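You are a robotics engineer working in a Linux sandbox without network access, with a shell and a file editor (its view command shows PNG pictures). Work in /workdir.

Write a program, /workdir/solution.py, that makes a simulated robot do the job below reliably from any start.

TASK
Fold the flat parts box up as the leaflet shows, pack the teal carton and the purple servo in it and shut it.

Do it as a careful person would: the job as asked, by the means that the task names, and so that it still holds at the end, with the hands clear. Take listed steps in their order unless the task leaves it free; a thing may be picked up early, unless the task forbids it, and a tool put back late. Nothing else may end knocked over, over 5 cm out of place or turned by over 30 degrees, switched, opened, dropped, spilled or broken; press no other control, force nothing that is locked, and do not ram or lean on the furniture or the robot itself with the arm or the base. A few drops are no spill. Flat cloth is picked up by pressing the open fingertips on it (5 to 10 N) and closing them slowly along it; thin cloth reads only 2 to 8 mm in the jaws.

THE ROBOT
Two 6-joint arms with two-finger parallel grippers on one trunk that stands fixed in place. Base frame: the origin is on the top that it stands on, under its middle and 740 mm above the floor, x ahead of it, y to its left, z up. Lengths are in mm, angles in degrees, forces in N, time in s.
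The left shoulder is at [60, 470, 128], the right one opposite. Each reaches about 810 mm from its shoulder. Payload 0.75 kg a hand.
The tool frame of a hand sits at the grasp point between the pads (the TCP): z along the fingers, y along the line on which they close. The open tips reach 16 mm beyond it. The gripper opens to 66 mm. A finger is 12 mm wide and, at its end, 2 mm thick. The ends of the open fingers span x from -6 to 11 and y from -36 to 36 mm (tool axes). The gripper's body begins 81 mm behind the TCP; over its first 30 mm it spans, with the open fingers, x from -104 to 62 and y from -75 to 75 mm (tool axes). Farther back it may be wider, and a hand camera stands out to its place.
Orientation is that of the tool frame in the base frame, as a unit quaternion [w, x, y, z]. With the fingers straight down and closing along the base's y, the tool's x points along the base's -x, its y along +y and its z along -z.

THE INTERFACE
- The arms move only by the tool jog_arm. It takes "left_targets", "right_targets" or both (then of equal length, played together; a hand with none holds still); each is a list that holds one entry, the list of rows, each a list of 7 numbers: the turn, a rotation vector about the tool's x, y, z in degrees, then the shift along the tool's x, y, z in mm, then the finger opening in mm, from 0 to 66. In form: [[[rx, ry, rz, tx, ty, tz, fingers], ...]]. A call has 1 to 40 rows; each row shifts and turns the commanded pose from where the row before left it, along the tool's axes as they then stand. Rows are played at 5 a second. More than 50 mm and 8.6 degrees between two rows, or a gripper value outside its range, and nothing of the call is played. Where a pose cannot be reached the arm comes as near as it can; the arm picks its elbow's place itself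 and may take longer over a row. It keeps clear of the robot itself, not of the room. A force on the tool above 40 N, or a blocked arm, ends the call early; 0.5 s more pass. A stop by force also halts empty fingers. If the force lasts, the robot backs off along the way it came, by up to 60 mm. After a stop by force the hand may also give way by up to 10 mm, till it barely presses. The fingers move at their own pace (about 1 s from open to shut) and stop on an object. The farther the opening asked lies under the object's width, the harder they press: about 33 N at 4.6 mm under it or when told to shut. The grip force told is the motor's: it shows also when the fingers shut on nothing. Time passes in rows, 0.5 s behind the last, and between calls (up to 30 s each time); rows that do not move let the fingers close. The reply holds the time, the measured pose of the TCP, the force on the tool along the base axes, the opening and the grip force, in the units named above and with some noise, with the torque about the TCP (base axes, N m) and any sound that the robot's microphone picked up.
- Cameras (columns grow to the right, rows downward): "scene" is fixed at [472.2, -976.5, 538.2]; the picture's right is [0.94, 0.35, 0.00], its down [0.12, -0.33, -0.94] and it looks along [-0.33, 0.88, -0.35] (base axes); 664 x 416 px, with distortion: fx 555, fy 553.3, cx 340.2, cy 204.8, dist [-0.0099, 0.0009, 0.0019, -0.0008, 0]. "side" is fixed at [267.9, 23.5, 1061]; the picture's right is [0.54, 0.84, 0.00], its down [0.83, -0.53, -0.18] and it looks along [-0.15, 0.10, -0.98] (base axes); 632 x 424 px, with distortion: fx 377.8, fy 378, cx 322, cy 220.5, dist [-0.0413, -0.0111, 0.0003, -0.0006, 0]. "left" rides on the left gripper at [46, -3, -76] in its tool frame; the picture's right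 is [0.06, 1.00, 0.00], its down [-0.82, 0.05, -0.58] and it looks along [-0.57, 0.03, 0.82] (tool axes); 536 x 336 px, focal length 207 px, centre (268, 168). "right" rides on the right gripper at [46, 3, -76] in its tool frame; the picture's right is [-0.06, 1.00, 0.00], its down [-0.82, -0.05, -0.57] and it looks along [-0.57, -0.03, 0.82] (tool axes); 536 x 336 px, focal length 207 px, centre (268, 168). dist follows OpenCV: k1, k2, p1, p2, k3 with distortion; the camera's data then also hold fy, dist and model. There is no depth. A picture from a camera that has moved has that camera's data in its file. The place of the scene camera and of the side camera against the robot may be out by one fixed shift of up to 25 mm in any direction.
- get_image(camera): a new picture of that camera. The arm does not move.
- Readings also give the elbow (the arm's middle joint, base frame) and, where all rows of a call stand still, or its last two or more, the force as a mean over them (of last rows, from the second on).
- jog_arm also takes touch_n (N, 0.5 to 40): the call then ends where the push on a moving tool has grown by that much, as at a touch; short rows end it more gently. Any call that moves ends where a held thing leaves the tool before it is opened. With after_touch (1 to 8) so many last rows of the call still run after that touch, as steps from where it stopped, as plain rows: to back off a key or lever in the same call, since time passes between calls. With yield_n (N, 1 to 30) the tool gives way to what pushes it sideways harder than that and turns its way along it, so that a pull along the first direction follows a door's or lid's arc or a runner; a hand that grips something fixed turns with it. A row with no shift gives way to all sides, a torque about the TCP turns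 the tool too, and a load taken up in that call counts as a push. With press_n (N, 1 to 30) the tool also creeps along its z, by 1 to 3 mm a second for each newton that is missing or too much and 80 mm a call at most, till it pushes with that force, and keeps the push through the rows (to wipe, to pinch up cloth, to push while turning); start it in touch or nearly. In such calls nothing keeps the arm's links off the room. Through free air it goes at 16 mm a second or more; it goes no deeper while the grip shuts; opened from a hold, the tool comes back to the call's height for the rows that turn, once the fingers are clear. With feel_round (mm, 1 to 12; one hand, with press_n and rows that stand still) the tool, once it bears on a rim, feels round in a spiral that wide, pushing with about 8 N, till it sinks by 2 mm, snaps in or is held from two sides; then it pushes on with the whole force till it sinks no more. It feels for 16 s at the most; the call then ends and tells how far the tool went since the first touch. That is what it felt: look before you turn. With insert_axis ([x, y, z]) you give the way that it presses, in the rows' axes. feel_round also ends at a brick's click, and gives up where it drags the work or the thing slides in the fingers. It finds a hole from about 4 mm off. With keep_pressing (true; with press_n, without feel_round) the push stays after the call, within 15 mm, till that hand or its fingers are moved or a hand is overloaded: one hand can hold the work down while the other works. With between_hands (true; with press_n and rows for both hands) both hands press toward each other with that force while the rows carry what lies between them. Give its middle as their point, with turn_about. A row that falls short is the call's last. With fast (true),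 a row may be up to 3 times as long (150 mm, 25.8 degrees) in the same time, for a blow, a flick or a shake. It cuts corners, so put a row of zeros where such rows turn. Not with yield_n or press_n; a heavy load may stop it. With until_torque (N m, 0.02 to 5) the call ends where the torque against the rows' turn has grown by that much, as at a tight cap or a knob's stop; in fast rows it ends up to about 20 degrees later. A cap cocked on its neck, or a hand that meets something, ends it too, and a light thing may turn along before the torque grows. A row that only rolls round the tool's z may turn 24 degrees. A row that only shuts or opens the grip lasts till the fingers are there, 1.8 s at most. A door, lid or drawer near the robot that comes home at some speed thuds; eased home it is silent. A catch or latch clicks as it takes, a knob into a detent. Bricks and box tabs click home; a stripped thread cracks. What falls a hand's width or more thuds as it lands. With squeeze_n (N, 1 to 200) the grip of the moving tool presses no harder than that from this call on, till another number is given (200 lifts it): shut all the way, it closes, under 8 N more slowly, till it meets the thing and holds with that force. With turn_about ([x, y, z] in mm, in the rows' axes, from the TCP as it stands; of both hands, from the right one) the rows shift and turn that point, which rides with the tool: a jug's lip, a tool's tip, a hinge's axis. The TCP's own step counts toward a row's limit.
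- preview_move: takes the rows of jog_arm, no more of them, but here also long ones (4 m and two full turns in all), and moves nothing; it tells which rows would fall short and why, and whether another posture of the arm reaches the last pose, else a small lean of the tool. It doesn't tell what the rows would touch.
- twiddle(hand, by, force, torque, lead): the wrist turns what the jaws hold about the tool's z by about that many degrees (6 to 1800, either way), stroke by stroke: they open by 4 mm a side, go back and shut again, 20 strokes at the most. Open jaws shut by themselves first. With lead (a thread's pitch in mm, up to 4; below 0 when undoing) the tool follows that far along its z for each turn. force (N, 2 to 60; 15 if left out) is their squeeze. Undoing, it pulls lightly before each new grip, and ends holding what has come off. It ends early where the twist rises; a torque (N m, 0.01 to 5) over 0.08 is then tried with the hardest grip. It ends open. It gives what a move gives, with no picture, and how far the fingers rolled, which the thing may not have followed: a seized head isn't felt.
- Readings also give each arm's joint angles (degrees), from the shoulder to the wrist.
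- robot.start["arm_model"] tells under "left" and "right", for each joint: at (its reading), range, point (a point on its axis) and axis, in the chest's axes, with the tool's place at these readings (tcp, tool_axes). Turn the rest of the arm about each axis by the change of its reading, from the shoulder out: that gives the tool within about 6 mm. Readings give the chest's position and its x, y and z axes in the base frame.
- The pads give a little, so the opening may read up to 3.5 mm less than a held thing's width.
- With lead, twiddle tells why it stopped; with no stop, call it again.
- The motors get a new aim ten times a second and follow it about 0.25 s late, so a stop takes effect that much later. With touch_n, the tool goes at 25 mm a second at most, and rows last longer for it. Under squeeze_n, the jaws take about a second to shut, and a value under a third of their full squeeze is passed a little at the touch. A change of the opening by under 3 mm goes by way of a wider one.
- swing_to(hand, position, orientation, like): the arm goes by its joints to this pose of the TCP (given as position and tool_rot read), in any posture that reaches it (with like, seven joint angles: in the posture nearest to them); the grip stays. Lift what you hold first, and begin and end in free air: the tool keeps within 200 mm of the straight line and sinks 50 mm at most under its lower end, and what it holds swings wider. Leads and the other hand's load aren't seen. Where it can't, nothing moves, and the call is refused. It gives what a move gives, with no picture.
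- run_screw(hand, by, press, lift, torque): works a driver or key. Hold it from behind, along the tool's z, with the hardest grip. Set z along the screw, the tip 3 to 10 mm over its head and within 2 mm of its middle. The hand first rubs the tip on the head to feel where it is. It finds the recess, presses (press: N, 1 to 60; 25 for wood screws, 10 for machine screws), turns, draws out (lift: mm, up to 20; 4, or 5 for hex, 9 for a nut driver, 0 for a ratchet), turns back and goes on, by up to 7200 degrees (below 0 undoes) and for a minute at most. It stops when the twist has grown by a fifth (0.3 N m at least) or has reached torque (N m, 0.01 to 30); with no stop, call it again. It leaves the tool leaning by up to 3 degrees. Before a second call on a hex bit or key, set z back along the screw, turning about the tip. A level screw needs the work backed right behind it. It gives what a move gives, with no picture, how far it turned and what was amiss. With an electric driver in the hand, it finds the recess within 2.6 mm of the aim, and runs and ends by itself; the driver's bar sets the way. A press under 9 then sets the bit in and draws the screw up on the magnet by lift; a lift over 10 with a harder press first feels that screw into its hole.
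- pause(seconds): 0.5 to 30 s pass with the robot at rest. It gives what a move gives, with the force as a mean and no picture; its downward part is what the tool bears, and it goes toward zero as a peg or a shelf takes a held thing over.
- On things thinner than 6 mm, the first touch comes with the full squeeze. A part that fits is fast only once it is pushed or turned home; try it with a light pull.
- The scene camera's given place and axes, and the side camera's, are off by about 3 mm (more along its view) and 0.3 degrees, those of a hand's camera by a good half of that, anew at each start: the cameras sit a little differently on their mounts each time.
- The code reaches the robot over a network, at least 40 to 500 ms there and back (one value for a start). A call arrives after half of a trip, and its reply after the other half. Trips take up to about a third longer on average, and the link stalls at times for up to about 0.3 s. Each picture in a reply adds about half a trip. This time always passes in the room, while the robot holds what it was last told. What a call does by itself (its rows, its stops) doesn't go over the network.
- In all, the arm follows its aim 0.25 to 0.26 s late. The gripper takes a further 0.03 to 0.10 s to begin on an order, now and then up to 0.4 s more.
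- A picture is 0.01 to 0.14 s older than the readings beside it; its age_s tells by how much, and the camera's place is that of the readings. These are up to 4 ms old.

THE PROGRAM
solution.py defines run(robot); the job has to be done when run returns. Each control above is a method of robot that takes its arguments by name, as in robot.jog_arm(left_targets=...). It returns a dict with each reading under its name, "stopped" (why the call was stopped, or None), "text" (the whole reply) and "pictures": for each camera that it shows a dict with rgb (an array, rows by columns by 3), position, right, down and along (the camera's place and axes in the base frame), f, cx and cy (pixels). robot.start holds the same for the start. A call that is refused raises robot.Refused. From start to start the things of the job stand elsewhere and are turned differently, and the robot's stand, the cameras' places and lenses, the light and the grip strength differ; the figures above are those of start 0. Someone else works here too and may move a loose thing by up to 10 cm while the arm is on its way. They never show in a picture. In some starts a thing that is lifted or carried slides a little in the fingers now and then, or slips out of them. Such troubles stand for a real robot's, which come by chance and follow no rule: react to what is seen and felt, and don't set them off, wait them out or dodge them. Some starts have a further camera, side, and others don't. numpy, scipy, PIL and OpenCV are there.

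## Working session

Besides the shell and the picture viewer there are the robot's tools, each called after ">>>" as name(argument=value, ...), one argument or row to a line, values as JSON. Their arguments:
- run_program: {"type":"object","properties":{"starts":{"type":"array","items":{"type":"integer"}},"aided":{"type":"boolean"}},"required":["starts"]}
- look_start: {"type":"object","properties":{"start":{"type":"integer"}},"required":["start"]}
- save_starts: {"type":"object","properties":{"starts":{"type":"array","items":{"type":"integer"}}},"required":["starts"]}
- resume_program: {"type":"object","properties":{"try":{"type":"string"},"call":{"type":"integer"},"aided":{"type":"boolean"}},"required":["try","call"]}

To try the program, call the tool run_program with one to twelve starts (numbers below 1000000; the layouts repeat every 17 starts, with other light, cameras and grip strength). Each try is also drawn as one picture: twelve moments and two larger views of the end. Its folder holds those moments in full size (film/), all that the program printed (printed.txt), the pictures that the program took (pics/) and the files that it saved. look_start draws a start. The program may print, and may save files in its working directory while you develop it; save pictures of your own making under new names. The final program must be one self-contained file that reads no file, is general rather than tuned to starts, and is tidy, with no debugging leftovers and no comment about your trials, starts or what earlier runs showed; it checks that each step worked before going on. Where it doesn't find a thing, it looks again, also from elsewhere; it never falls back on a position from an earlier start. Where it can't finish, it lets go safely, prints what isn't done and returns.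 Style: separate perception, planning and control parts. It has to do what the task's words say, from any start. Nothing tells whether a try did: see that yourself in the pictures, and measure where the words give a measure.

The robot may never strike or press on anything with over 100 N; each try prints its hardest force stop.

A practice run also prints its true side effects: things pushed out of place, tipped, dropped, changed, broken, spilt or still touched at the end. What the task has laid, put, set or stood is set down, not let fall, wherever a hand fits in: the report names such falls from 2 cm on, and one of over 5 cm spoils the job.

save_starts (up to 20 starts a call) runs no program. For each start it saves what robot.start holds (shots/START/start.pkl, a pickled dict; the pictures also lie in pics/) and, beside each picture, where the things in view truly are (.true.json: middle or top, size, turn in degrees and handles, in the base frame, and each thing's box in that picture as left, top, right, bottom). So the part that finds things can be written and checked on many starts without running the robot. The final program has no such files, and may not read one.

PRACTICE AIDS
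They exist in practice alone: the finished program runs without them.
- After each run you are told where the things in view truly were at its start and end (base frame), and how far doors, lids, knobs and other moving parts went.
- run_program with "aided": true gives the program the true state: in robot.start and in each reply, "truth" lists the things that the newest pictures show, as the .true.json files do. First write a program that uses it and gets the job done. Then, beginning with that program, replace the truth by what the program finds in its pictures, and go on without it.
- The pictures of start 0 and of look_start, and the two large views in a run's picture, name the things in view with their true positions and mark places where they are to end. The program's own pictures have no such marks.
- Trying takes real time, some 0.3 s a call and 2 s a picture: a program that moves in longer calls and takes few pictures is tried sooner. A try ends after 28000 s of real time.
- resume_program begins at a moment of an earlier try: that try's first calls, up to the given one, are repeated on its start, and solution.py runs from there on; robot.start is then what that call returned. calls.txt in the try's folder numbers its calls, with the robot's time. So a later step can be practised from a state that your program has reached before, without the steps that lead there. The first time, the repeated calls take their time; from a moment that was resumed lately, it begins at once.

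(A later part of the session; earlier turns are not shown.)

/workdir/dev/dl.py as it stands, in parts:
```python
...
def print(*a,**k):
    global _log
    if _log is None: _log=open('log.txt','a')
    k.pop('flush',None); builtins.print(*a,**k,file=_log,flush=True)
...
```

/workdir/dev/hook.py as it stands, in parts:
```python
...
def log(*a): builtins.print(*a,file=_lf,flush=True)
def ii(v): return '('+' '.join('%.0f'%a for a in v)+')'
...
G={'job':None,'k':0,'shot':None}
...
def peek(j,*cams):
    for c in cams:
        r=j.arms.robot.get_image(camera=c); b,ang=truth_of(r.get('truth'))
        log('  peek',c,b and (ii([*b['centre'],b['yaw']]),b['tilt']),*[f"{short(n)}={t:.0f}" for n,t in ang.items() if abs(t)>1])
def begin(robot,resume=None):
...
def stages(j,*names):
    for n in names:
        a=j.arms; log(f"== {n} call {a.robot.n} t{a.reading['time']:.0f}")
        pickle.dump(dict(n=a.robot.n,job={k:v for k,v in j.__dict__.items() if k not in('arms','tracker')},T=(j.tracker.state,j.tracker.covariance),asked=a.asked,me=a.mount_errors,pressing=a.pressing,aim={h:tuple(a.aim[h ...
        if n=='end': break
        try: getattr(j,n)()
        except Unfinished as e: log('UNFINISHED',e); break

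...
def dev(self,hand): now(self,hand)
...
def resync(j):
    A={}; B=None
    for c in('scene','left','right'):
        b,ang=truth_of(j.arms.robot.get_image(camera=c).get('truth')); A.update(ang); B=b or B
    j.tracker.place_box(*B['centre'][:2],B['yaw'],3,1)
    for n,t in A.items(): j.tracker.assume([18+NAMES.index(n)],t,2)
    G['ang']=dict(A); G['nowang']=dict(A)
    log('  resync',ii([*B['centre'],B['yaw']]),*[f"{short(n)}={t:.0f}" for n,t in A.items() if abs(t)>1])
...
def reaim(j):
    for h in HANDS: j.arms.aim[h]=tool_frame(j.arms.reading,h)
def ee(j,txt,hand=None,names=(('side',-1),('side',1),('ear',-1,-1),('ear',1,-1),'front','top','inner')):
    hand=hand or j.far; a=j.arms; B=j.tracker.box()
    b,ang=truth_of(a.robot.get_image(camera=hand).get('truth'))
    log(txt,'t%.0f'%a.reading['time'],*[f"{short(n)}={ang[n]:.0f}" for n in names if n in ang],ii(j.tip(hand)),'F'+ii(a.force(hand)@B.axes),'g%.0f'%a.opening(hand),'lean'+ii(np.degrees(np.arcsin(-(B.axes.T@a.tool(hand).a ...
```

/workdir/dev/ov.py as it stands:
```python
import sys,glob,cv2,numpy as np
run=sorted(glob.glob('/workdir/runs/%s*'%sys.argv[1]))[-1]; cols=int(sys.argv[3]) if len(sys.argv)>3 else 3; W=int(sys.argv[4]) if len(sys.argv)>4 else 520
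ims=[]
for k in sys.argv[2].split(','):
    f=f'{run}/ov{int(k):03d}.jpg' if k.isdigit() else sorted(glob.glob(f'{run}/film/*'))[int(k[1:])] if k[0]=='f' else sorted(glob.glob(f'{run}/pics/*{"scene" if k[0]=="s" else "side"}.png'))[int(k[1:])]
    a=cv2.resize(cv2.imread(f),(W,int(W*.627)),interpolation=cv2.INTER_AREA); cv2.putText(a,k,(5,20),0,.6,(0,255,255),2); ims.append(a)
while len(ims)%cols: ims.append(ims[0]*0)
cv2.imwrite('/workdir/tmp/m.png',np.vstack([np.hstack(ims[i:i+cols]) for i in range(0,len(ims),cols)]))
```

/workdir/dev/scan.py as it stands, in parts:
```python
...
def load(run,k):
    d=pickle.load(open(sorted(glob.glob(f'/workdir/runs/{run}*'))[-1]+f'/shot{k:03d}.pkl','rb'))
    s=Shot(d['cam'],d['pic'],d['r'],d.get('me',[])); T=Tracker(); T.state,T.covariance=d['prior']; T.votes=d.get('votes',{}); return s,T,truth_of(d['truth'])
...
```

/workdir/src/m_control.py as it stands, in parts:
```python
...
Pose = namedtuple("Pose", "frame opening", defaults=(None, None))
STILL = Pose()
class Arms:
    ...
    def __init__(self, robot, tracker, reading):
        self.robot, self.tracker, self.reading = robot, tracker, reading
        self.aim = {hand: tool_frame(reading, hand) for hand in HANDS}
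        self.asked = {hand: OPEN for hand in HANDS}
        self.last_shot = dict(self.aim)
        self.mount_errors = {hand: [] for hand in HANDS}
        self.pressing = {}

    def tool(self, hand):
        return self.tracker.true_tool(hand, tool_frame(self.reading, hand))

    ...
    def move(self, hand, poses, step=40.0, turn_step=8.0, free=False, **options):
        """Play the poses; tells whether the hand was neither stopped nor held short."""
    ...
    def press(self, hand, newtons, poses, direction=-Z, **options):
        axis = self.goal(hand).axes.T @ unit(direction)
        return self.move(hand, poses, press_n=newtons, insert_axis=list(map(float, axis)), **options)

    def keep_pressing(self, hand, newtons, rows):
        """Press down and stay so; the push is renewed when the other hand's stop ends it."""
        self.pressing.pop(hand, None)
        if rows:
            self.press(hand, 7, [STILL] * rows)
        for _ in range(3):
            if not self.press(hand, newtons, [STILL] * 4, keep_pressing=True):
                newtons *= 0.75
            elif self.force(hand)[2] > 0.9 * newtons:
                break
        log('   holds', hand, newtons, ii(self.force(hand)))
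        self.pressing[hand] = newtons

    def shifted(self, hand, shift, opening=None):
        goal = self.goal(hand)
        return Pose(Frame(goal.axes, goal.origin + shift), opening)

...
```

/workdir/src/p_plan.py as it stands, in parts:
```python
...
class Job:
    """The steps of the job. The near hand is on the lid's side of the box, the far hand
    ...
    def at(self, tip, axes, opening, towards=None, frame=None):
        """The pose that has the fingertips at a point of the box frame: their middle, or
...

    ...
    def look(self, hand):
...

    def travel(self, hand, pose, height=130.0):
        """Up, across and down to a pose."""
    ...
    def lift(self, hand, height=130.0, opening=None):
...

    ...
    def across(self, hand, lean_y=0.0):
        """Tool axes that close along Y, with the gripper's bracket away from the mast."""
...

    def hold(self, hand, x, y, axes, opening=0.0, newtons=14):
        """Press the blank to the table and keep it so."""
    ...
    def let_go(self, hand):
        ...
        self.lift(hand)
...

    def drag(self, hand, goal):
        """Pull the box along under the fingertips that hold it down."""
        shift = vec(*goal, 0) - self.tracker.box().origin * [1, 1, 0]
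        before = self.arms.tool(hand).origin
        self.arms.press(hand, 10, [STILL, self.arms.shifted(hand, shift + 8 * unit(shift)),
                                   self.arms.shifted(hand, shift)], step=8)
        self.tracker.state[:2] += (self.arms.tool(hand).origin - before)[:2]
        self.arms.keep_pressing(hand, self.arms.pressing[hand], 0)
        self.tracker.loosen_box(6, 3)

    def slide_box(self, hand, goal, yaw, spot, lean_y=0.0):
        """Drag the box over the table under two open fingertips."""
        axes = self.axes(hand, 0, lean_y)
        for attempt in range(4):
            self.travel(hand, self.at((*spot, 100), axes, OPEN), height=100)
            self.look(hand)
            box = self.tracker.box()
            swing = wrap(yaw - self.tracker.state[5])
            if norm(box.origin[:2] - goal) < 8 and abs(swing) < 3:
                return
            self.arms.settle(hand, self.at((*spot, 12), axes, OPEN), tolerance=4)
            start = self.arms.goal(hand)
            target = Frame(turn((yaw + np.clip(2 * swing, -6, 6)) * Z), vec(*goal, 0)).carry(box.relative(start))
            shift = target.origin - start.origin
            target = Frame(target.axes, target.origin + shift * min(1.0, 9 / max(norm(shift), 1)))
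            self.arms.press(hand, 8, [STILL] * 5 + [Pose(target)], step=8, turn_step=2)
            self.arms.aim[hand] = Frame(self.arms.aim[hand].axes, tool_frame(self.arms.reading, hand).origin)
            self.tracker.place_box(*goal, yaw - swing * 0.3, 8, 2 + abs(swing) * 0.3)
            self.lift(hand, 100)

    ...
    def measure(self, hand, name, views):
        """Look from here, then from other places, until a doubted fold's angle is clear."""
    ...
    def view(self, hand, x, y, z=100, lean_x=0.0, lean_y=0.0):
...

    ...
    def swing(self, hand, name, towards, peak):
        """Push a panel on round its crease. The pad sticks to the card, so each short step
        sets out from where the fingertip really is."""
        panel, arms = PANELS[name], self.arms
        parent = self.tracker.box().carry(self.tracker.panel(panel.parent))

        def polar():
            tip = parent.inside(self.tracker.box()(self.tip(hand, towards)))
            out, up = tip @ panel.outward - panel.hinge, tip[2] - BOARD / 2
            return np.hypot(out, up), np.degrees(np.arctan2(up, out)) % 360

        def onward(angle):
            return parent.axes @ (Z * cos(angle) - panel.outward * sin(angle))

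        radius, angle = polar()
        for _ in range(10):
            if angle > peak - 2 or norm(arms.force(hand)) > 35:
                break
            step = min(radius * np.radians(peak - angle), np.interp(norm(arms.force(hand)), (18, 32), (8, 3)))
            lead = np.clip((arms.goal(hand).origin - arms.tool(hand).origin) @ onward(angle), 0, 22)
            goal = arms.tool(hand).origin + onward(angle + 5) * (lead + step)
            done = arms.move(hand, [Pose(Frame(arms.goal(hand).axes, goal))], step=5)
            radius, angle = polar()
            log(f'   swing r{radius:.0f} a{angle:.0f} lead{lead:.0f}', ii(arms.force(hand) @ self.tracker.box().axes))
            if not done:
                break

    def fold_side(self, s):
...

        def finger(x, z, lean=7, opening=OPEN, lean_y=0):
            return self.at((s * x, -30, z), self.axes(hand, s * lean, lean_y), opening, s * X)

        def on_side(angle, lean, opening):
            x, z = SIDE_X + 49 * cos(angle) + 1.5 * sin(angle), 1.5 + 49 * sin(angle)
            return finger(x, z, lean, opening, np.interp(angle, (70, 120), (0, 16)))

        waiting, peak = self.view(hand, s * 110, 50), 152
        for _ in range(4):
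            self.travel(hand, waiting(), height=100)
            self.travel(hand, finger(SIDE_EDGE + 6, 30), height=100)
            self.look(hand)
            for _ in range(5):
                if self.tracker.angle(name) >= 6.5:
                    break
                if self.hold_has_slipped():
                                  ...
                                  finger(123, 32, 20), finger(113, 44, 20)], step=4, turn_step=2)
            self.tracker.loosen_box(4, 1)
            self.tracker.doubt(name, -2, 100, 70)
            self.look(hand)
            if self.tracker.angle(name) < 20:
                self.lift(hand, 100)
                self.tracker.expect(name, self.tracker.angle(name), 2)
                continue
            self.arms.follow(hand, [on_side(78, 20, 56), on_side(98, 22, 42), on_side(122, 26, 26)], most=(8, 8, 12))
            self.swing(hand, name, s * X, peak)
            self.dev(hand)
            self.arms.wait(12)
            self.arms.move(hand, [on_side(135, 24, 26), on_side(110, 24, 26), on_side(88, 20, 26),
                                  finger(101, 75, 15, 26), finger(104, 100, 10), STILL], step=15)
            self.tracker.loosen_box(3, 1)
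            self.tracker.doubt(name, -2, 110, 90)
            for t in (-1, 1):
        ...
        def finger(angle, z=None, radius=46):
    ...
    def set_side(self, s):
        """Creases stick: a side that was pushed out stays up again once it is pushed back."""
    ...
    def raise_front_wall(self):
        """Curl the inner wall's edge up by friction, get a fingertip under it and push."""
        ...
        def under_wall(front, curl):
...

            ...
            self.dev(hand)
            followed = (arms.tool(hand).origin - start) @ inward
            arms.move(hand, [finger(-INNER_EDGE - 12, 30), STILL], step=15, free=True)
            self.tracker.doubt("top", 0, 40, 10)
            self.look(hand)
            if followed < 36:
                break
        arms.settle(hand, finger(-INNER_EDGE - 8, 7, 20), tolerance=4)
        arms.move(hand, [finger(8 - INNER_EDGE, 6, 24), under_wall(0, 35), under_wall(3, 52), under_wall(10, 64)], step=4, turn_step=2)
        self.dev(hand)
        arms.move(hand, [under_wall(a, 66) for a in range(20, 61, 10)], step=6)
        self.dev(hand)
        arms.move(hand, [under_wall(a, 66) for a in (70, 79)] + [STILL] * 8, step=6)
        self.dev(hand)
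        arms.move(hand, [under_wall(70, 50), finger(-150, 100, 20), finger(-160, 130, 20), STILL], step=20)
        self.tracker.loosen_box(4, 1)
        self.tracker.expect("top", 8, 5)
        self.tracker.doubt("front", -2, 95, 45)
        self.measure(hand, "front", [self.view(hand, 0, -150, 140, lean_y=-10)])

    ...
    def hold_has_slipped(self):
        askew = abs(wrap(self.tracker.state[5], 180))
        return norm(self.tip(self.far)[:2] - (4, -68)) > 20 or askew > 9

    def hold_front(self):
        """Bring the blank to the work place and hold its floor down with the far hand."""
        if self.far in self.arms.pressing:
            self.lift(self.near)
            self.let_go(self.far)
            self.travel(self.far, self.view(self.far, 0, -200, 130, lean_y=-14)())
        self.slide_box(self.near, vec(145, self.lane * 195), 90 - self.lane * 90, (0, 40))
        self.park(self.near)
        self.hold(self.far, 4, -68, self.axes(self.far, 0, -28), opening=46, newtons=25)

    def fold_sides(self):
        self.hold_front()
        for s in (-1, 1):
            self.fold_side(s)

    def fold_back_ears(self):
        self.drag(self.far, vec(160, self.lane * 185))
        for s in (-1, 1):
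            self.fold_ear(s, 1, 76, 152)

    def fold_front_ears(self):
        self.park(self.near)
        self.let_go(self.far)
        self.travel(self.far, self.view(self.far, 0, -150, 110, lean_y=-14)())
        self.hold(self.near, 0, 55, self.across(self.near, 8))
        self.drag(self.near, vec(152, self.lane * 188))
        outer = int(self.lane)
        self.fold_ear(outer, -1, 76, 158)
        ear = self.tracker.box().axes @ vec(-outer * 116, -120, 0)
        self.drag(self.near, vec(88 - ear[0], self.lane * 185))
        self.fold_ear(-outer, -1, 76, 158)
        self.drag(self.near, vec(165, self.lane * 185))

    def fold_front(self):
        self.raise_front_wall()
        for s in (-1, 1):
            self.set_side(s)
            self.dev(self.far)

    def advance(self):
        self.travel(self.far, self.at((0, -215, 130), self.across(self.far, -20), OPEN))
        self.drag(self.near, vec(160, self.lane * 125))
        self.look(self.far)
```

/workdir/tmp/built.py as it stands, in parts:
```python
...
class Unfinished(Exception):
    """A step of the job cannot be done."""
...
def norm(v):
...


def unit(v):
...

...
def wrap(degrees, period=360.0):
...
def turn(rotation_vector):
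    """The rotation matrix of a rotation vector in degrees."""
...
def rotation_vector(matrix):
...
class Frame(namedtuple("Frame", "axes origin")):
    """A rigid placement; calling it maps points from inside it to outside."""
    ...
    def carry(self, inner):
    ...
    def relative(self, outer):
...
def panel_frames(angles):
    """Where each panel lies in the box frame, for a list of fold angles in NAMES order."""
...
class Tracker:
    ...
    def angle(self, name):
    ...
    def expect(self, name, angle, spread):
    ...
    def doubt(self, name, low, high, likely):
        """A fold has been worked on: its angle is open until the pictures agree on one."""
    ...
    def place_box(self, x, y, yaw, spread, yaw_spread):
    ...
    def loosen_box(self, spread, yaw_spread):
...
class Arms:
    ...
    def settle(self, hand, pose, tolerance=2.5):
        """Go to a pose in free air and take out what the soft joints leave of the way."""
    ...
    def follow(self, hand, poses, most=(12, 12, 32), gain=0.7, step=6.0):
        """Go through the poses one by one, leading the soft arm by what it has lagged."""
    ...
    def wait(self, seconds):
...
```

```bash
cd /workdir; W=150 dev/L
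```

```text
/workdir/runs/051_start12
== fold_sides call 1 t1
 holds left 25 (-1 8 23)
 picked 28
 L5r 23/55 (141 -210 174) T(142 -211 174) s-=10/10
 L6r 26/63 (139 -212 173) T(138 -213 172) s-=51/50[9]
 swing r50 a127 lead1 (-4 -2 6)
 swing r50 a135 lead4 (-3 1 9)
 swing r47 a140 lead5 (-4 4 15)
 swing r46 a146 lead9 (-1 9 26)
 swing r46 a154 lead12 (0 11 27)
> t79 s-=159 s+=0 e--=-70 e+-=0 front=0 top=-0 inner=-0 (-39 -36 27) F(0 11 27) g24 lean(-25 17) T(138 -213 2 172 0)
 L7r 26/65 (141 -214 173) T(138 -213 172) s-=96/98[1] e--=-44/-25 e-+=-44/-25
 L8r 21/43 (139 -212 172) T(138 -213 172) s-=96/97[18]
 L9r 37/77 (139 -213 172) T(138 -213 172) e--=-44/-44[6] e-+=-44/-43[2]
 L10r 27/59 (143 -213 172) T(138 -213 172) e-+=-44/-43[2]
 picked 30
 L11r 27/56 (161 -214 175) T(159 -212 176) e-+=-44/-43[2] s+=12/12
 L12r 24/48 (162 -218 175) T(160 -212 176) e-+=-44/-43[2] s+=57/60[9]
 swing r58 a129 lead0 (3 0 5)
 swing r58 a136 lead4 (4 2 7)
 swing r59 a144 lead5 (6 7 14)
 swing r59 a150 lead5 (6 12 22)
 swing r59 a151 lead7 (8 17 27)
> t150 s-=96 s+=148 e--=-44 e+-=-35 front=0 top=-0 inner=-0 (29 -35 36) F(8 17 27) g25 lean(26 16) T(160 -212 2 176 0)
 L13r 24/59 (160 -217 175) T(160 -211 176) e-+=-44/-43[2] s+=89/96[3] e+-=-19/-25 e++=-18/-25
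 L14r 21/42 (163 -215 176) T(160 -211 176) e-+=-44/-43[2] s+=89/88[18]
 L15r 42/91 (163 -215 176) T(160 -211 176) e-+=-44/-43[2] e+-=-19/-18[7] e++=-18/-20[1]
== fold_back_ears call 95 t173
 holds left 25 (-2 14 31)
 L16r 57/124 (147 -179 175) T(152 -178 175) e-+=-44/-43[9] e++=-18/-22[3]
> t192 s-=83 s+=88 e--=-44 e+-=-19 front=1 top=-0 inner=-0 (-51 36 17) F(2 7 1) g36 lean(8 -0) T(152 -179 2 175 0)
 L17r 42/131 (149 -182 176) T(152 -179 175) s-=83/92 e-+=88/92[4] e++=-18/-20[6]
 L18r 60/147 (150 -182 176) T(152 -179 175) e-+=88/91[10]
> t213 s-=84 s+=82 e--=-44 e+-=-19 front=1 top=-0 inner=-0 (50 34 17) F(-0 6 1) g36 lean(-7 0) T(152 -180 2 176 0)
 L20r 53/143 (151 -184 176) T(152 -180 176) s+=78/85 e++=86/88[4]
== fold_front_ears call 113 t217
 L21r 43/89 (150 -176 177) T(151 -169 176) e+-=-16/-18
 holds right 14 (-2 -4 18)
 holds right 14 (-4 -7 19)
> t251 s-=76 s+=79 e--=154 e+-=-16 front=0 top=-0 inner=-0 (-52 -31 14) F(7 -17 0) g36 lean(8 -21) T(153 -177 2 177 0)
 L23l 50/111 (154 -180 176) T(153 -176 177) s-=78/80 e--=86/90[5]
 holds right 14 (-2 0 17)
#138 settle619 F (95 -112 27) lag(0 0 0) F(-1 -1 5) g66 q(87 26 94 -10 39 2) left hand out of reach, approached as far as the arm can: row 1 (row 1: t
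#139 fold_ear923 F (95 -113 27) lag(0 0 0) F(-0 -0 4) g66 q(87 26 94 -10 39 2) left hand out of reach, approached as far as the arm can: row 1 (row 1:
> t269 s-=79 s+=79 e--=86 e+-=-16 front=0 top=-0 inner=-0 (95 -113 27) F(-0 -0 4) g66 lean(12 -22) T(197 -181 1 176 0)
 L25l 39/109 (209 -185 170) T(209 -183 170) s+=89/79 e+-=3/10[-0]
 L26l 55/122 (209 -185 170) T(209 -183 170) e+-=3/2[1]
 L27l 51/104 (209 -185 170) T(209 -183 170) e+-=3/4[1]
> t295 s-=79 s+=74 e--=86 e+-=158 front=0 top=-0 inner=0 (57 -32 15) F(4 -9 3) g36 lean(-7 -21) T(209 -183 2 170 0)
 L29l 37/112 (208 -183 169) T(210 -182 169) s+=73/87 e+-=89/102[1]
 L30l 47/111 (209 -184 169) T(210 -182 169) e+-=89/91[4]
 holds right 14 (2 -1 22)
== fold_front call 159 t307
> t327 s-=79 s+=73 e--=86 e+-=88 front=9 top=20 inner=15 (-7 -151 52) F(8 -19 -0) g66 lean(-0 -6) T(163 -183 2 169 0)
 L33l 8/21 (160 -183 169) T(163 -183 169) top=5/2[5]
> t337 s-=79 s+=73 e--=86 e+-=88 front=-0 top=5 inner=0 (-1 -127 73) F(6 -12 -1) g66 lean(-0 -24) T(163 -183 2 169 0)
> t341 s-=79 s+=73 e--=86 e+-=88 front=-0 top=5 inner=0 (-1 -61 111) F(7 -16 -2) g66 lean(-0 -24) T(163 -183 2 169 0)
> t346 s-=79 s+=73 e--=86 e+-=88 front=-0 top=5 inner=0 (-2 -32 109) F(9 -20 -1) g66 lean(-0 -23) T(163 -183 1 169 0)
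 L34l 29/68 (161 -183 168) T(163 -183 169) front=-0/2[9] inner=0/8
#182 travel716 F (-63 -61 117) lag(0 0 0) F(6 -9 -2) g66 q(67 58 17 20 91 -5) left hand out of reach, approached as far as the arm can: row 9 (row 9: 
#184 set_side947 F (-61 -60 115) lag(0 0 0) F(5 -6 -0) g50 q(67 59 15 20 92 -6) left hand out of reach, approached as far as the arm can: row 1 (row 1
#185 settle613 F (-66 -60 105) lag(0 0 0) F(-0 1 2) g50 q(67 61 13 20 92 -10) left hand out of reach, approached as far as the arm can: row 1 (row 1: 
UNFINISHED dev: too many failed moves
 peek scene ('(163 -183 2 169)', 0) e-+=86 e++=84 e--=85 s-=79 s+=73 e+-=88 top=5
186 356.6 s get_image
/workdir/runs/051_start4
== fold_sides call 1 t2
 holds left 25 (-1 11 23)
 picked 29
 L5r 21/50 (131 -204 180) T(132 -206 -179) s-=11/11
 L6r 26/62 (130 -206 179) T(130 -207 180) s-=53/54[9]
 swing r51 a129 lead2 (-5 -1 4)
 swing r49 a133 lead4 (-5 1 11)
 swing r46 a139 lead8 (-6 2 16)
 swing r43 a143 lead11 (-5 7 24)
 swing r41 a154 lead16 (-1 10 25)
> t69 s-=160 s+=0 e--=-71 e+-=0 front=0 top=-0 inner=-0 (-44 -40 25) F(-1 10 25) g24 lean(-25 17) T(130 -207 2 180 0)
 L7r 25/64 (132 -207 179) T(130 -207 180) s-=96/100[2] e--=-45/-25 e-+=-45/-25
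 L8r 21/43 (131 -207 179) T(130 -208 180) s-=96/96[18]
 L9r 38/79 (131 -207 179) T(130 -208 180) e--=-45/-44[6] e-+=-45/-43[1]
 L10r 26/61 (134 -210 180) T(130 -208 180) e-+=-45/-43[1]
 picked 18
 L11r 28/56 (155 -209 182) T(152 -207 -177) e-+=-45/-43[1] s+=3/1
 picked 30
 L12r 29/62 (166 -210 185) T(165 -206 -174) e-+=-45/-43[1] s+=14/12
 L13r 24/50 (166 -211 184) T(165 -206 -174) tilt1 e-+=-45/-43[1] s+=57/58[8]
 swing r53 a130 lead0 (2 -2 5)
 swing r52 a140 lead2 (1 -3 6)
 swing r53 a149 lead1 (1 -2 6)
 swing r53 a154 lead1 (1 3 3)
> t153 s-=96 s+=47 e--=-45 e+-=0 front=1 top=-0 inner=-0 (33 -38 31) F(1 3 3) g26 lean(26 15) T(164 -206 2 -175 0)
 L14r 28/61 (165 -211 185) T(164 -206 -175) e-+=-45/-43[1] s+=47/46[1] e+-=0/-25 e++=0/-25
 L15r 30/68 (165 -211 185) T(164 -206 -175) e-+=-45/-43[1] s+=47/49[18]
 L16r 45/98 (165 -211 185) T(164 -206 -175) e-+=-45/-43[1] e+-=0/0[2] e++=0/-1[1]
 L17r 23/50 (166 -212 184) T(164 -206 -175) e-+=-45/-43[1] e+-=0/0[4] e++=0/-1[1]
 L18r 25/53 (167 -211 184) T(164 -206 -175) e-+=-45/-43[1] s+=57/58[5] e+-=0/0[6] e++=0/-1[1]
 swing r52 a128 lead1 (4 -1 8)
 swing r50 a135 lead3 (4 0 10)
 swing r49 a142 lead5 (7 5 17)
 !123 stopped in row 2 (right hand): the force on the tool passed 
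 holds left 25 (-2 18 24)
#125 swing840 N (40 -42 34) lag(2 -0 1) F(1 3 4) g24 q(96 -7 143 -48 39 38) 
 swing r48 a146 lead7 (1 3 4)
> t198 s-=96 s+=146 e--=-45 e+-=-30 front=0 top=-0 inner=-0 (40 -42 34) F(1 3 4) g24 lean(26 17) T(165 -206 2 -175 0)
 L19r 24/50 (167 -213 184) T(166 -209 -175) e-+=-45/-43[1] s+=86/85[5] e+-=-16/-25 e++=-16/-25
 L20r 39/86 (168 -213 185) T(166 -210 -175) e-+=-45/-43[2] e+-=-16/-16[6] e++=-16/-22[1]
 L21r 22/43 (169 -214 184) T(166 -210 -175) e-+=-45/-43[2] e++=-16/-22[1]
 L22r 28/54 (171 -214 184) T(166 -211 -175) e-+=-45/-43[2] s+=81/78[5] e++=-16/-22[1]
 swing r50 a127 lead0 (2 -0 7)
 swing r50 a135 lead3 (4 -2 6)
 swing r49 a142 lead4 (7 3 13)
 swing r49 a150 lead6 (8 9 20)
 swing r49 a157 lead6 (9 11 26)
 !145 stopped in row 1 (right hand): the force on the tool passed 
 holds left 25 (-3 23 27)
#148 swing840 N (36 -41 27) lag(0 -0 0) F(1 6 7) g26 q(93 -6 144 -50 36 37) 
 swing r49 a156 lead7 (1 6 7)
> t243 s-=96 s+=160 e--=-45 e+-=-79 front=0 top=-0 inner=-0 (36 -41 27) F(1 6 7) g26 lean(26 16) T(166 -211 2 -175 0)
 !150 stopped (left hand): the force on the tool passed its limit 
 L23r 26/57 (169 -220 184) T(170 -217 -175) e-+=-45/-43[2] s+=94/97[1] e+-=-43/-25 e++=-41/-25
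 L24r 21/46 (171 -219 184) T(170 -217 -175) e-+=-45/-43[2] s+=94/94[16]
 L25r 39/84 (171 -219 184) T(170 -217 -175) e-+=-45/-43[2] e+-=-43/-42[5] e++=-41/-40[1]
== fold_back_ears call 156 t253
 holds left 25 (-1 10 24)
 L26r 50/118 (165 -205 184) T(169 -211 -175) e-+=-45/-43[7] e++=-41/-42[4]
> t271 s-=83 s+=94 e--=-45 e+-=-43 front=0 top=-0 inner=-0 (-49 38 16) F(4 6 1) g36 lean(7 -0) T(169 -211 2 -175 0)
 L27r 53/138 (165 -207 184) T(169 -211 -175) s-=83/90 e-+=88/90[4]
 L28r 56/142 (166 -208 184) T(169 -211 -175) e-+=87/90[9]
#171 fold_ear923 N (100 104 24) lag(0 0 0) F(1 -8 -2) g66 q(97 -25 155 -14 58 11) right hand out of reach, approached as far as the arm can: row 3 (ro
> t283 s-=83 s+=94 e--=-45 e+-=-43 front=0 top=-0 inner=-0 (100 104 24) F(1 -8 -2) g66 lean(12 -4) T(169 -211 2 -175 0)
 L30r 49/135 (183 -191 196) T(189 -189 -162) e++=-1/4[3]
 L31r 52/140 (184 -191 196) T(189 -189 -162) e++=-1/-2[6]
#179 fold_ear920 N (83 119 38) lag(0 0 0) F(0 -1 6) g66 q(72 -30 154 -16 55 -26) right hand out of reach, approached as far as the arm can: row 5 (row
#180 fold_ear923 N (83 120 38) lag(0 0 0) F(1 -1 5) g66 q(72 -30 154 -16 55 -26) right hand out of reach, approached as far as the arm can: row 1 (row
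UNFINISHED dev: too many failed moves
 peek scene ('(189 -189 2 -162)', 0) s+=95 e+-=-43 s-=84 e--=-45 e-+=87
181 296.6 s get_image
```

```bash
cd /workdir; python3 - <<'E'
p='/workdir/src/p_plan.py'; s=open(p).read()
a=s.index("    def drag(self, hand, goal):"); b=s.index("    def slide_box(")
s=s[:a]+'''    def askew(self):
        """By how much the box has to turn to lie square."""
        return wrap(90 - self.lane * 90 - self.tracker.state[5])

    def drag(self, hand, x, y):
        """Pull the box to a place, and turn it square, under the fingertips that hold it."""
        arms, goal = self.arms, vec(x, self.lane * y, 0)
        for _ in range(3):
            box, swing = self.tracker.box(), self.askew()
            if norm((box.origin - goal)[:2]) < 7 and abs(swing) < 3.5:
                return
            grip, start = box.relative(arms.tool(hand)), arms.tool(hand)
            target = Frame(turn(np.clip(1.3 * swing, -20, 20) * Z) @ box.axes, goal).carry(grip)
            shift = (target.origin - start.origin) * [1, 1, 0]
            axes = target.axes @ start.axes.T @ arms.goal(hand).axes
            beyond, there = (Pose(Frame(axes, start.origin + shift + extra * unit(shift) - 4 * Z))
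                             for extra in (min(9.0, norm(shift)), 0))
            arms.press(hand, 10, [beyond, there], arms.downward(hand), step=8, turn_step=2)
            arms.keep_pressing(hand, arms.pressing[hand], 0)
            turned = rotation_vector(arms.tool(hand).axes @ start.axes.T)[2]
            moved = arms.tool(hand).origin + turn(0.7 * turned * Z) @ (box.origin - start.origin)
            self.tracker.state[[0, 1, 5]] = *moved[:2], self.tracker.state[5] + 0.7 * turned
            self.tracker.loosen_box(6, 2 + 0.3 * abs(turned))
            self.look(hand)
            log('   dragged', ii(self.tracker.state[[0, 1, 5]]), 'to', ii(goal[:2]), 'turned %.0f' % turned)

'''+s[b:]
s=s.replace("self.drag(self.far, vec(160, self.lane * 185))","self.drag(self.far, 160, 175)")
s=s.replace("self.hold(self.near, 0, 55, self.across(self.near, 8))","self.hold_back()")
s=s.replace("self.drag(self.near, vec(152, self.lane * 188))","self.drag(self.near, 152, 180)")
s=s.replace('''        ear = self.tracker.box().axes @ vec(-outer * 116, -120, 0)
        self.drag(self.near, vec(88 - ear[0], self.lane * 185))''','''        self.drag(self.near, 212, 185)''')
s=s.replace("self.drag(self.near, vec(165, self.lane * 185))","self.drag(self.near, 165, 185)")
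s=s.replace("self.drag(self.near, vec(160, self.lane * 125))\n        self.look(self.far)","""self.drag(self.near, 160, 125)
        for s in (-1, 1):
            self.set_side(s)
            self.dev(self.far)""")
s=s.replace('''        self.raise_front_wall()
        for s in (-1, 1):
            self.set_side(s)
            self.dev(self.far)
''','''        for _ in range(3):
            if self.raise_front_wall() > 30:
                return
        raise Unfinished("the front wall could not be raised")
''')
s=s.replace('''        self.measure(hand, "front", [self''','''        return self.measure(hand, "front", [self''')
s=s.replace('''        arms.move(hand, [finger(8 - INNER_EDGE, 6, 24), under_wall(0, 35)''','''        arms.press(hand, 3, [STILL] * 6 + [arms.shifted(hand, inward * 18)], step=4)
        arms.move(hand, [finger(12 - INNER_EDGE, 10, 24), under_wall(0, 35)''')
s=s.replace('''    def fold_sides(self):''','''    def hold_back(self):
        self.hold(self.near, 0, 50, self.across(self.near), opening=40)

    def fold_sides(self):''')
s=s.replace("vec(145, self.lane * 195)","vec(145, self.lane * 188)")
s=s.replace("        askew = abs(wrap(self.tracker.state[5], 180))\n","").replace("or askew > 9","or abs(self.askew()) > 9")
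s=s.replace("goal = arms.tool(hand).origin + onward(angle + 5) * (lead + step)","goal = arms.tool(hand).origin + arms.eased(hand, onward(angle + 5)) * (lead + step)")
s=s.replace("on_side(122, 26, 26)], most","on_side(122, 26, 26)], most").replace("SIDE_X + 49 * cos(angle) + 1.5 * sin(angle), 1.5 + 49 * sin(angle)","SIDE_X + 46 * cos(angle) + 1.5 * sin(angle), 1.5 + 46 * sin(angle)")
s=s.replace("self.view(hand, s * 110, 50), 152","self.view(hand, s * 110, 50), 150")
open(p,'w').write(s)
p='/workdir/src/m_control.py'; s=open(p).read()
s=s.replace('''    def keep_pressing(self''','''    def eased(self, hand, direction):
        """A push downward also shoves the tip away from the shoulder; this one does not."""
        home = unit((vec(*self.reading[hand + "_elbow"]) - self.tool(hand).origin) * [1, 1, 0])
        return direction + 0.25 * max(0.0, -direction[2]) * home

    def downward(self, hand):
        return self.eased(hand, -Z)

    def keep_pressing(self''')
s=s.replace('''vec(*self.reading[hand + "_elbow"]) - self''','''self.shoulder[hand] - self''')
s=s.replace('''        self.pressing = {}
''','''        self.pressing = {}
        self.shoulder = {hand: vec(60, 470 if hand == "left" else -470, 128) for hand in HANDS}
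''')
s=s.replace("self.press(hand, 7, [STILL] * rows)","self.press(hand, 7, [STILL] * rows, self.downward(hand))")
s=s.replace("[STILL] * 4, keep_pressing=True)","[STILL] * 4, self.downward(hand), keep_pressing=True)")
open(p,'w').write(s)
E
python3 - <<'E'
import pickle
for k in (0,4,12):
    d=pickle.load(open(f'/workdir/shots/{k}/start.pkl','rb')); m=d['arm_model']
    for h in('left','right'):
        j=m[h]; print(k,h,{a:(b if a!='joints' else b[0]) for a,b in j.items() if a in('joints',)} if isinstance(j,dict) else j[0], d['chest position'])
E
cat > solution.py <<'E'
exec(open('/workdir/dev/hook.py').read())
def run(robot):
    G['cheat']=1; G['maxfails']=3; G['quiet']=1
    j=begin(robot,('051_start12','fold_front')); resync(j); reaim(j); a=j.arms; F=j.far
    Job.dev=lambda s,h:ee(s,'>',h,(('side',-1),('side',1),('ear',-1,-1),('ear',1,-1),'front','top','inner'))
    j.let_go(j.near); j.hold_back(); j.drag(j.near,165,185)
    stages(j,'fold_front','advance','tuck_inner_wall','end'); peek(j,'scene')
E
```

```text
0 left {} [0.1, -0.2, 128.0]
0 right {} [0.1, -0.2, 128.0]
4 left {} [-0.0, 0.1, 128.1]
4 right {} [-0.0, 0.1, 128.1]
12 left {} [-0.1, -0.0, 128.0]
12 right {} [-0.1, -0.0, 128.0]
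```

>>> resume_program(
  try="051_start12",
  call=159,
  aided=true,
)

```text
start 12: the program ran to its end; ended at 440 s after 92 calls; force stops 0; side effects: post box is still touched; picture: runs/052_start12/film.png
truly, at the start (base frame, mm): flat parts box middle [150.0, -128.0, 2.0], turned 172.0 degrees; teal carton middle [18.0, 239.0, 8.0], turned 15.0 degrees; flat parts box inside top [150.0, -130.0, 3.0], turned 172.0 degrees; purple servo middle [119.0, 213.0, 10.0], turned -28.0 degrees; red t-shirt middle [337.0, 247.0, 40.0]; flat parts box left side middle [270.0, -146.0, 2.0], turned to 0.0 degrees (shut 90.0, open 0.0); box leaflet middle [475.0, -232.0, 133.0], turned -89.0 degrees; flat parts box left front ear middle [285.0, -40.0, 2.0], turned to -0.0 degrees (shut 90.0, open 0.0); white basket middle [325.0, 265.0, 30.0], turned -90.0 degrees; flat parts box left back ear middle [254.0, -253.0, 2.0], turned to 0.0 degrees (shut 90.0, open 0.0); flat parts box front wall middle [167.0, -19.0, 2.0], turned to -0.0 degrees (shut 90.0, open 0.0); flat parts box wall top middle [171.0, 13.0, 2.0], turned to -0.0 degrees (shut 90.0, open 0.0); flat parts box inner wall middle [176.0, 45.0, 2.0], turned to -0.0 degrees (shut 90.0, open 0.0); flat parts box back wall middle [134.0, -238.0, 2.0], turned to -0.0 degrees (shut 90.0, open 0.0); flat parts box left lid wing middle [226.0, -362.0, 2.0], turned to 0.0 degrees (shut 90.0, open 0.0); flat parts box right side middle [31.0, -111.0, 2.0], turned to -0.0 degrees (shut 90.0, open 0.0)
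truly, at the end (base frame, mm): flat parts box middle [162.0, -124.0, 1.0], turned -179.0 degrees; teal carton middle [18.0, 239.0, 8.0], turned 15.0 degrees; flat parts box inside top [162.0, -125.0, 3.0], turned -179.0 degrees; purple servo middle [119.0, 213.0, 10.0], turned -28.0 degrees; flat parts box wall top middle [161.0, -45.0, 61.0], turned to 69.4 degrees (shut 90.0, open 0.0); flat parts box back wall middle [165.0, -234.0, 2.0], turned to 0.1 degrees (shut 90.0, open 0.0); flat parts box right back ear middle [102.0, -205.0, 30.0], turned to 86.7 degrees (shut 90.0, open 0.0); flat parts box inner wall middle [161.0, -49.0, 33.0], turned to 109.1 degrees (shut 90.0, open 0.0); flat parts box left back ear middle [226.0, -204.0, 30.0], turned to 82.8 degrees (shut 90.0, open 0.0); flat parts box front wall middle [160.0, -42.0, 31.0], turned to 89.9 degrees (shut 90.0, open 0.0); flat parts box left front ear middle [222.0, -44.0, 30.0], turned to 89.6 degrees (shut 90.0, open 0.0); flat parts box right front ear middle [98.0, -47.0, 31.0], turned to 89.6 degrees (shut 90.0, open 0.0); flat parts box right side middle [71.0, -126.0, 31.0], turned to 89.9 degrees (shut 90.0, open 0.0); flat parts box left side middle [253.0, -121.0, 31.0], turned to 91.3 degrees (shut 90.0, open 0.0); flat parts box lid middle [167.0, -340.0, 2.0], turned to -0.1 degrees (shut 90.0, open 0.0); flat parts box right lid wing middle [58.0, -346.0, 2.0], turned to 0.1 degrees (shut 90.0, open 0.0)
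truly, parts that move: flat parts box left side turns from 90 (shut) to 0 (open) degrees: 0 at the start, 0 to 160.7 on the way, 91.3 at the end; flat parts box left front ear turns from 90 (shut) to 0 (open) degrees: -0 at the start, -77.3 to 158.2 on the way, 89.6 at the end; flat parts box left back ear turns from 90 (shut) to 0 (open) degrees: 0 at the start, -77.2 to 150.6 on the way, 82.8 at the end; flat parts box front wall turns from 90 (shut) to 0 (open) degrees: -0 at the start, -0 to 92.8 on the way, 89.9 at the end; flat parts box wall top turns from 90 (shut) to 0 (open) degrees: -0 at the start, -0.1 to 97.2 on the way, 69.4 at the end; flat parts box inner wall turns from 90 (shut) to 0 (open) degrees: -0 at the start, -0 to 109.6 on the way, 109.1 at the end; flat parts box back wall turns from 90 (shut) to 0 (open) degrees: -0 at the start, -0.6 to 0.9 on the way, 0.1 at the end; flat parts box left lid wing turns from 90 (shut) to 0 (open) degrees: 0 at the start, 0 to 0.1 on the way, 0.1 at the end
```

```bash
cd /workdir; W=150 dev/L
```

```text
/workdir/runs/052_start12
 resync (160 -180 2 -178) e++=87 e-+=83 e--=88 s+=87 s-=79 e+-=40
 holds right 14 (-1 -1 15)
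== fold_front call 169 t316
> t335 s-=79 s+=87 e--=88 e+-=40 front=5 top=28 inner=15 (-1 -149 53) F(2 -16 -0) g66 lean(-0 -6) T(159 -182 2 -178 0)
 L4l 7/17 (157 -183 -178) T(159 -182 -178) top=10/4[7] inner=0/4
> t347 s-=79 s+=70 e--=88 e+-=45 front=21 top=26 inner=11 (-2 -129 68) F(3 -15 -0) g66 lean(-0 -24) T(159 -182 2 -178 0)
> t351 s-=79 s+=62 e--=88 e+-=81 front=74 top=21 inner=7 (-2 -61 109) F(1 -17 -2) g66 lean(-0 -24) T(159 -182 2 -178 0)
> t355 s-=79 s+=64 e--=104 e+-=100 front=93 top=20 inner=7 (-2 -32 107) F(3 -18 -2) g66 lean(-0 -24) T(159 -182 2 -178 0)
 L5l 21/50 (156 -182 -178) T(159 -182 -178) s+=72/87 e+-=71/40 front=46/46[17] inner=1/8
== advance call 191 t358
 holds right 14 (3 1 18)
 L6r 13/24 (165 -126 -179) T(164 -125 -179) e+-=66/71 front=40/46
 dragged (165 -126 -179) to (160 -125) turned -3
 L7l 52/111 (165 -126 -179) T(164 -125 -179) e+-=66/71
> t378 s-=92 s+=71 e--=88 e+-=66 front=40 top=10 inner=1 (-87 -38 79) F(-1 3 -7) g66 lean(-8 -18) T(163 -125 2 -179 0)
 L8l 38/79 (164 -124 -180) T(163 -125 -179) s-=92/88 e+-=66/71
> t390 s-=92 s+=86 e--=88 e+-=81 front=37 top=10 inner=1 (87 -39 82) F(-1 3 -7) g66 lean(8 -19) T(163 -125 2 -179 0)
== tuck_inner_wall call 209 t390
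 L9l 45/105 (164 -125 -180) T(163 -125 -179) s+=86/89 e+-=81/71 front=37/39
> t409 s-=92 s+=82 e--=98 e+-=93 front=91 top=30 inner=10 (-0 -94 70) F(3 -15 2) g55 lean(0 -22) T(163 -125 1 -179 0)
> t412 s-=92 s+=85 e--=97 e+-=98 front=91 top=67 inner=18 (-0 -82 57) F(5 -16 7) g55 lean(0 -19) T(163 -126 1 -179 0)
> t413 s-=91 s+=88 e--=90 e+-=93 front=90 top=82 inner=34 (-0 -79 44) F(2 -10 4) g58 lean(0 -15) T(163 -126 1 -179 0)
> t415 s-=91 s+=90 e--=90 e+-=90 front=88 top=95 inner=33 (-1 -79 35) F(-1 4 7) g58 lean(0 -15) T(163 -126 1 -179 0)
> t420 s-=91 s+=90 e--=90 e+-=90 front=89 top=97 inner=59 (1 -71 23) F(2 -11 3) g27 lean(-0 -5) T(163 -126 1 -179 0)
> t424 s-=91 s+=90 e--=90 e+-=90 front=89 top=90 inner=74 (1 -73 24) F(-2 19 6) g19 lean(-0 -3) T(163 -126 1 -179 0)
> t427 s-=91 s+=90 e--=90 e+-=90 front=89 top=88 inner=76 (2 -73 24) F(-2 16 -3) g18 lean(-0 -3) T(163 -125 2 -179 0)
> t429 s-=91 s+=90 e--=90 e+-=90 front=89 top=83 inner=83 (3 -76 26) F(-0 10 -7) g18 lean(-0 -3) T(162 -124 2 -179 0)
> t431 s-=91 s+=90 e--=90 e+-=90 front=90 top=70 inner=108 (3 -79 28) F(-1 9 -8) g11 lean(-0 -2) T(162 -123 3 -179 1)
> t434 s-=91 s+=90 e--=90 e+-=90 front=90 top=70 inner=110 (3 -80 26) F(-1 2 15) g8 lean(-0 -2) T(162 -123 1 -179 0)
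> t437 s-=91 s+=90 e--=90 e+-=90 front=90 top=69 inner=109 (2 -80 26) F(-0 -2 2) g40 lean(0 -2) T(162 -123 1 -179 0)
 L10l 15/39 (163 -125 -180) T(162 -123 -179) s+=90/89 e+-=90/81 front=90/90 top=69/90 inner=109/90
== end call 250 t439
 peek scene ('(162 -124 1 -179)', 0) top=69 e++=87 inner=109 e-+=83 front=90 e--=90 e+-=90 s+=90 s-=91
251 440.0 s get_image
```

```bash
cd /workdir; python3 dev/ov.py 052 10,s-1 2 760; cat dev/kin.py; python3 - <<'E'
import pickle
d=pickle.load(open('/workdir/shots/12/start.pkl','rb')); m=d['arm_model']['right']
print(type(m), list(m)[:8] if isinstance(m,dict) else len(m)); print(str(m)[:900])
E
```

```text
import numpy as np
from scipy.spatial.transform import Rotation as Rot
class Chain:
    def __init__(s,m,chest=np.array([0,0,128.])):
        i=[0,1,3,4,5,6]
        s.at=np.array(m['at'])[i]; s.rng=np.array(m['range'])[i]; s.pt=np.array(m['point'])[i]+chest
        s.ax=np.array(m['axis'])[i]; s.ax/=np.linalg.norm(s.ax,axis=1)[:,None]
        s.tcp=np.array(m['tcp'])+chest; s.R=Rot.from_matrix(np.array(m['tool_axes']).T).as_matrix()
    def fk(s,q):
        R=np.eye(3); t=np.zeros(3); pts=[]; axs=[]
        for k in range(6):
            pts.append(R@s.pt[k]+t); axs.append(R@s.ax[k])
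            Q=Rot.from_rotvec(axs[-1]*np.radians(q[k]-s.at[k])).as_matrix()
            t=Q@(t-pts[-1])+pts[-1]; R=Q@R
        p=R@s.tcp+t; pts=np.array(pts); axs=np.array(axs)
        J=np.vstack([np.cross(axs,p-pts).T,axs.T])
        return p,R@s.R,J,pts
<class 'dict'> ['at', 'range', 'point', 'axis', 'slides', 'tcp', 'tool_axes']
{'at': [52.14, 17.03, 0.0, 71.28, 0.06, 92.57, 51.87], 'range': [[-175.0, 175.0], [-104.0, 70.0], [0.0, 0.0], [2.0, 178.0], [-175.0, 175.0], [-105.0, 126.0], [-175.0, 175.0]], 'point': [[60.0, -470.0, -48.0], [60.0, -470.0, 0.0], [60.0, -470.0, 0.0], [148.9, -355.7, 269.4], [271.6, -197.8, 275.3], [332.9, -118.9, 278.2], [331.8, -120.1, 173.5]], 'axis': [[0.0, 0.0, 1.0], [-0.7895, 0.6138, 0.0], [0.0, 0.0, 0.0], [-0.7895, 0.6138, 0.0], [0.6135, 0.7892, 0.0294], [-0.7895, 0.6137, 0.0011], [-0.0104, -0.0116, -0.9999]], 'slides': [False, False, False, False, False, False, False], 'tcp': [330.9, -121.2, 78.5], 'tool_axes': [[-0.9999, -0.0039, 0.0096], [-0.004, 0.9999, -0.0116], [-0.0096, -0.0116, -0.9999]]}
```

View /workdir/tmp/m.png

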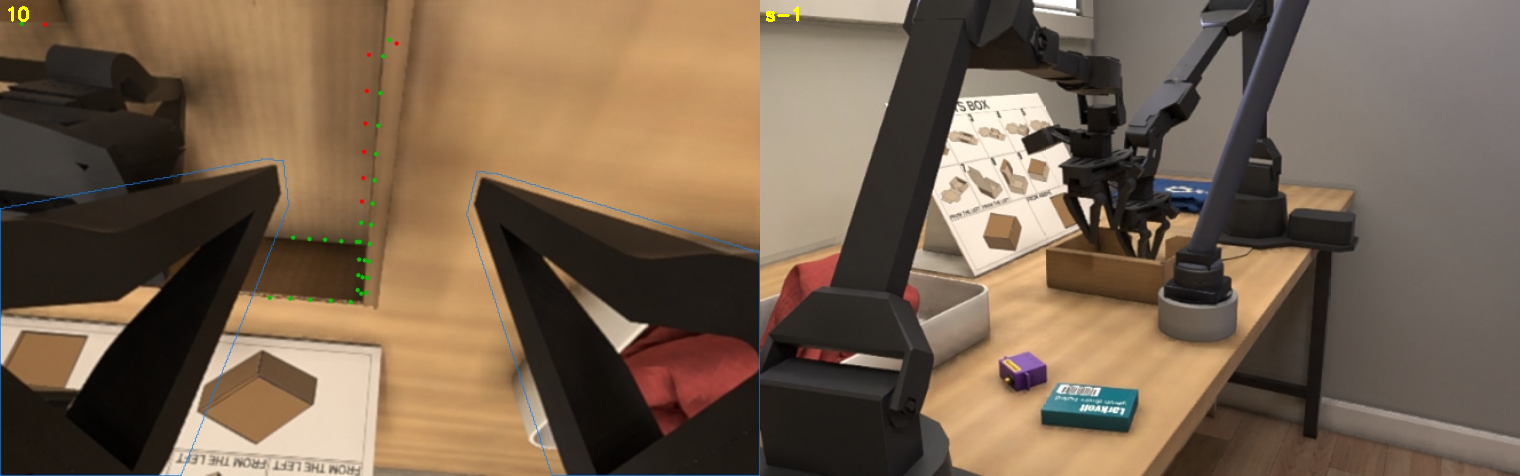

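```bash
cd /workdir; cat >> src/p_plan.py <<'E'

    def seat_tabs(self):
        hand, arms = self.far, self.arms
        axes = self.axes(hand, 0, -8)
        self.travel(hand, self.at((0, -75, 110), axes, OPEN), height=110)
        self.look(hand)
        arms.settle(hand, self.at((0, -75, 70), axes, OPEN))
        arms.press(hand, 6, [STILL] * 8, arms.downward(hand))
        self.dev(hand)
        arms.press(hand, 14, [STILL] * 8, arms.downward(hand))
        self.dev(hand)
        self.lift(hand, 130)
        self.dev(hand)

    # ---- the lid

    def riding(self, name, tip, axes, opening, folds=(), towards=None):
        """A pose that rides on a panel, given in the flat blank, with these folds changed."""
        angles = [dict(folds).get(each, self.tracker.angle(each)) for each in NAMES]
        return self.at(tip, axes, opening, towards, self.tracker.box().carry(panel_frames(angles)[name]))

    def tip_tray(self):
        """Rock the tray back by its front wall, so that the table creases the back wall."""
        hand, arms = self.near, self.arms
        self.travel(self.far, self.at((-self.lane * -60, -400, 200), self.axes(self.far), OPEN))
        self.let_go(hand)

        def grip(z, opening, frame=None):
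            return self.at((0, -78, z), self.across(hand), opening, frame=frame)

        self.travel(hand, grip(115, OPEN), height=115)
        self.look(hand)
        arms.settle(hand, grip(80, 36))
        arms.follow(hand, [grip(27, 36)], step=15)
        arms.move(hand, [Pose(None, 0), STILL])
        self.dev(hand)
        station = Frame(turn((90 - self.lane * 90) * Z), vec(160, self.lane * 25, 0))
        arms.follow(hand, [grip(28, 0, station)] * 2, step=15)
        self.tracker.place_box(*station.origin[:2], 90 - self.lane * 90, 6, 3)
        self.dev(hand)

        def tipped(angle):
            axes = turn(-angle * X)
            return grip(26, 0, station.carry(Frame(axes, WALL_Y * Y - axes @ (WALL_Y * Y))))

        for first in (0, 30, 60):
            arms.move(hand, [tipped(first + a) for a in (8, 16, 24, 30) if first + a < 85], step=20)
            self.dev(hand)
        arms.wait(4)
        arms.move(hand, [tipped(a) for a in range(70, -1, -10)], step=25)
        self.dev(hand)
        arms.move(hand, [Pose(None, 36), STILL])
        self.lift(hand, 150, OPEN)
        self.tracker.loosen_box(8, 3)
        self.tracker.expect("lid", 3, 3)
        self.tracker.doubt("back", -2, 60, 40)
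        self.travel(hand, self.at((0, 40, 190), self.across(hand), OPEN))
        self.measure(hand, "back", [])

    def hold_floor(self):
        self.hold(self.far, 0, -8, self.across(self.far, -10), opening=40, newtons=22)

    def raise_back_wall(self):
        """Take the lid by its flap and steer it: the back wall upright, then the lid's crease."""
        hand, arms = self.near, self.arms
        self.travel(hand, self.at((-self.lane * -40, 270, 260), self.across(hand, 15), OPEN), height=260)
        self.hold_floor()
        self.look(hand)

        def grip(y, opening, back, lid):
            slack = max(0.0, 90 - back - lid - 25)
            return self.riding("flap", (self.lane * 40, y, 1.5), self.across(hand, 90 - slack), opening,
                               {"back": back, "lid": lid, "flap": 0})

        now = self.tracker.angle("back"), self.tracker.angle("lid")
        arms.settle(hand, grip(365, OPEN, *now), tolerance=5)
        arms.move(hand, [grip(316, OPEN, *now), Pose(None, 0), STILL], step=15)
        self.dev(hand)
        arms.move(hand, [grip(316, 0, *folds) for folds in ((50, 15), (70, 24), (92, 28))] + [STILL] * 10, step=15)
        self.dev(hand)
        arms.move(hand, [grip(316, 0, *folds) for folds in ((70, 46), (52, 60), (42, 70))] + [STILL] * 10, step=12)
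        self.dev(hand)
        arms.move(hand, [grip(316, 0, 45, 50), grip(316, 0, 46, 36), Pose(None, OPEN), STILL, grip(370, OPEN, 46, 36)], step=15)
        self.tracker.expect("back", 45, 3)
        self.tracker.doubt("lid", 0, 60, 35)
        self.measure(hand, "lid", [])
        self.dev(hand)
E
sed -i 's/-self.lane \* -60/self.lane * 60/; s/-self.lane \* -40/self.lane * 40/' src/p_plan.py
cat > solution.py <<'E'
exec(open('/workdir/dev/hook.py').read())
def run(robot):
    G['cheat']=1; G['maxfails']=3; G['quiet']=1
    j=begin(robot,('052_start12','end')); resync(j); a=j.arms; F=j.far
    Job.dev=lambda s,h:ee(s,'>',h,('front','top','inner','back','lid','flap',('wing',-1),('wing',1)))
    stages(j,'seat_tabs','tip_tray','raise_back_wall','end'); peek(j,'scene')
E
grep -n "call" runs/052_start12/log.txt | tail -2
```

```text
18:== tuck_inner_wall call 209 t390
32:== end call 250 t439
```

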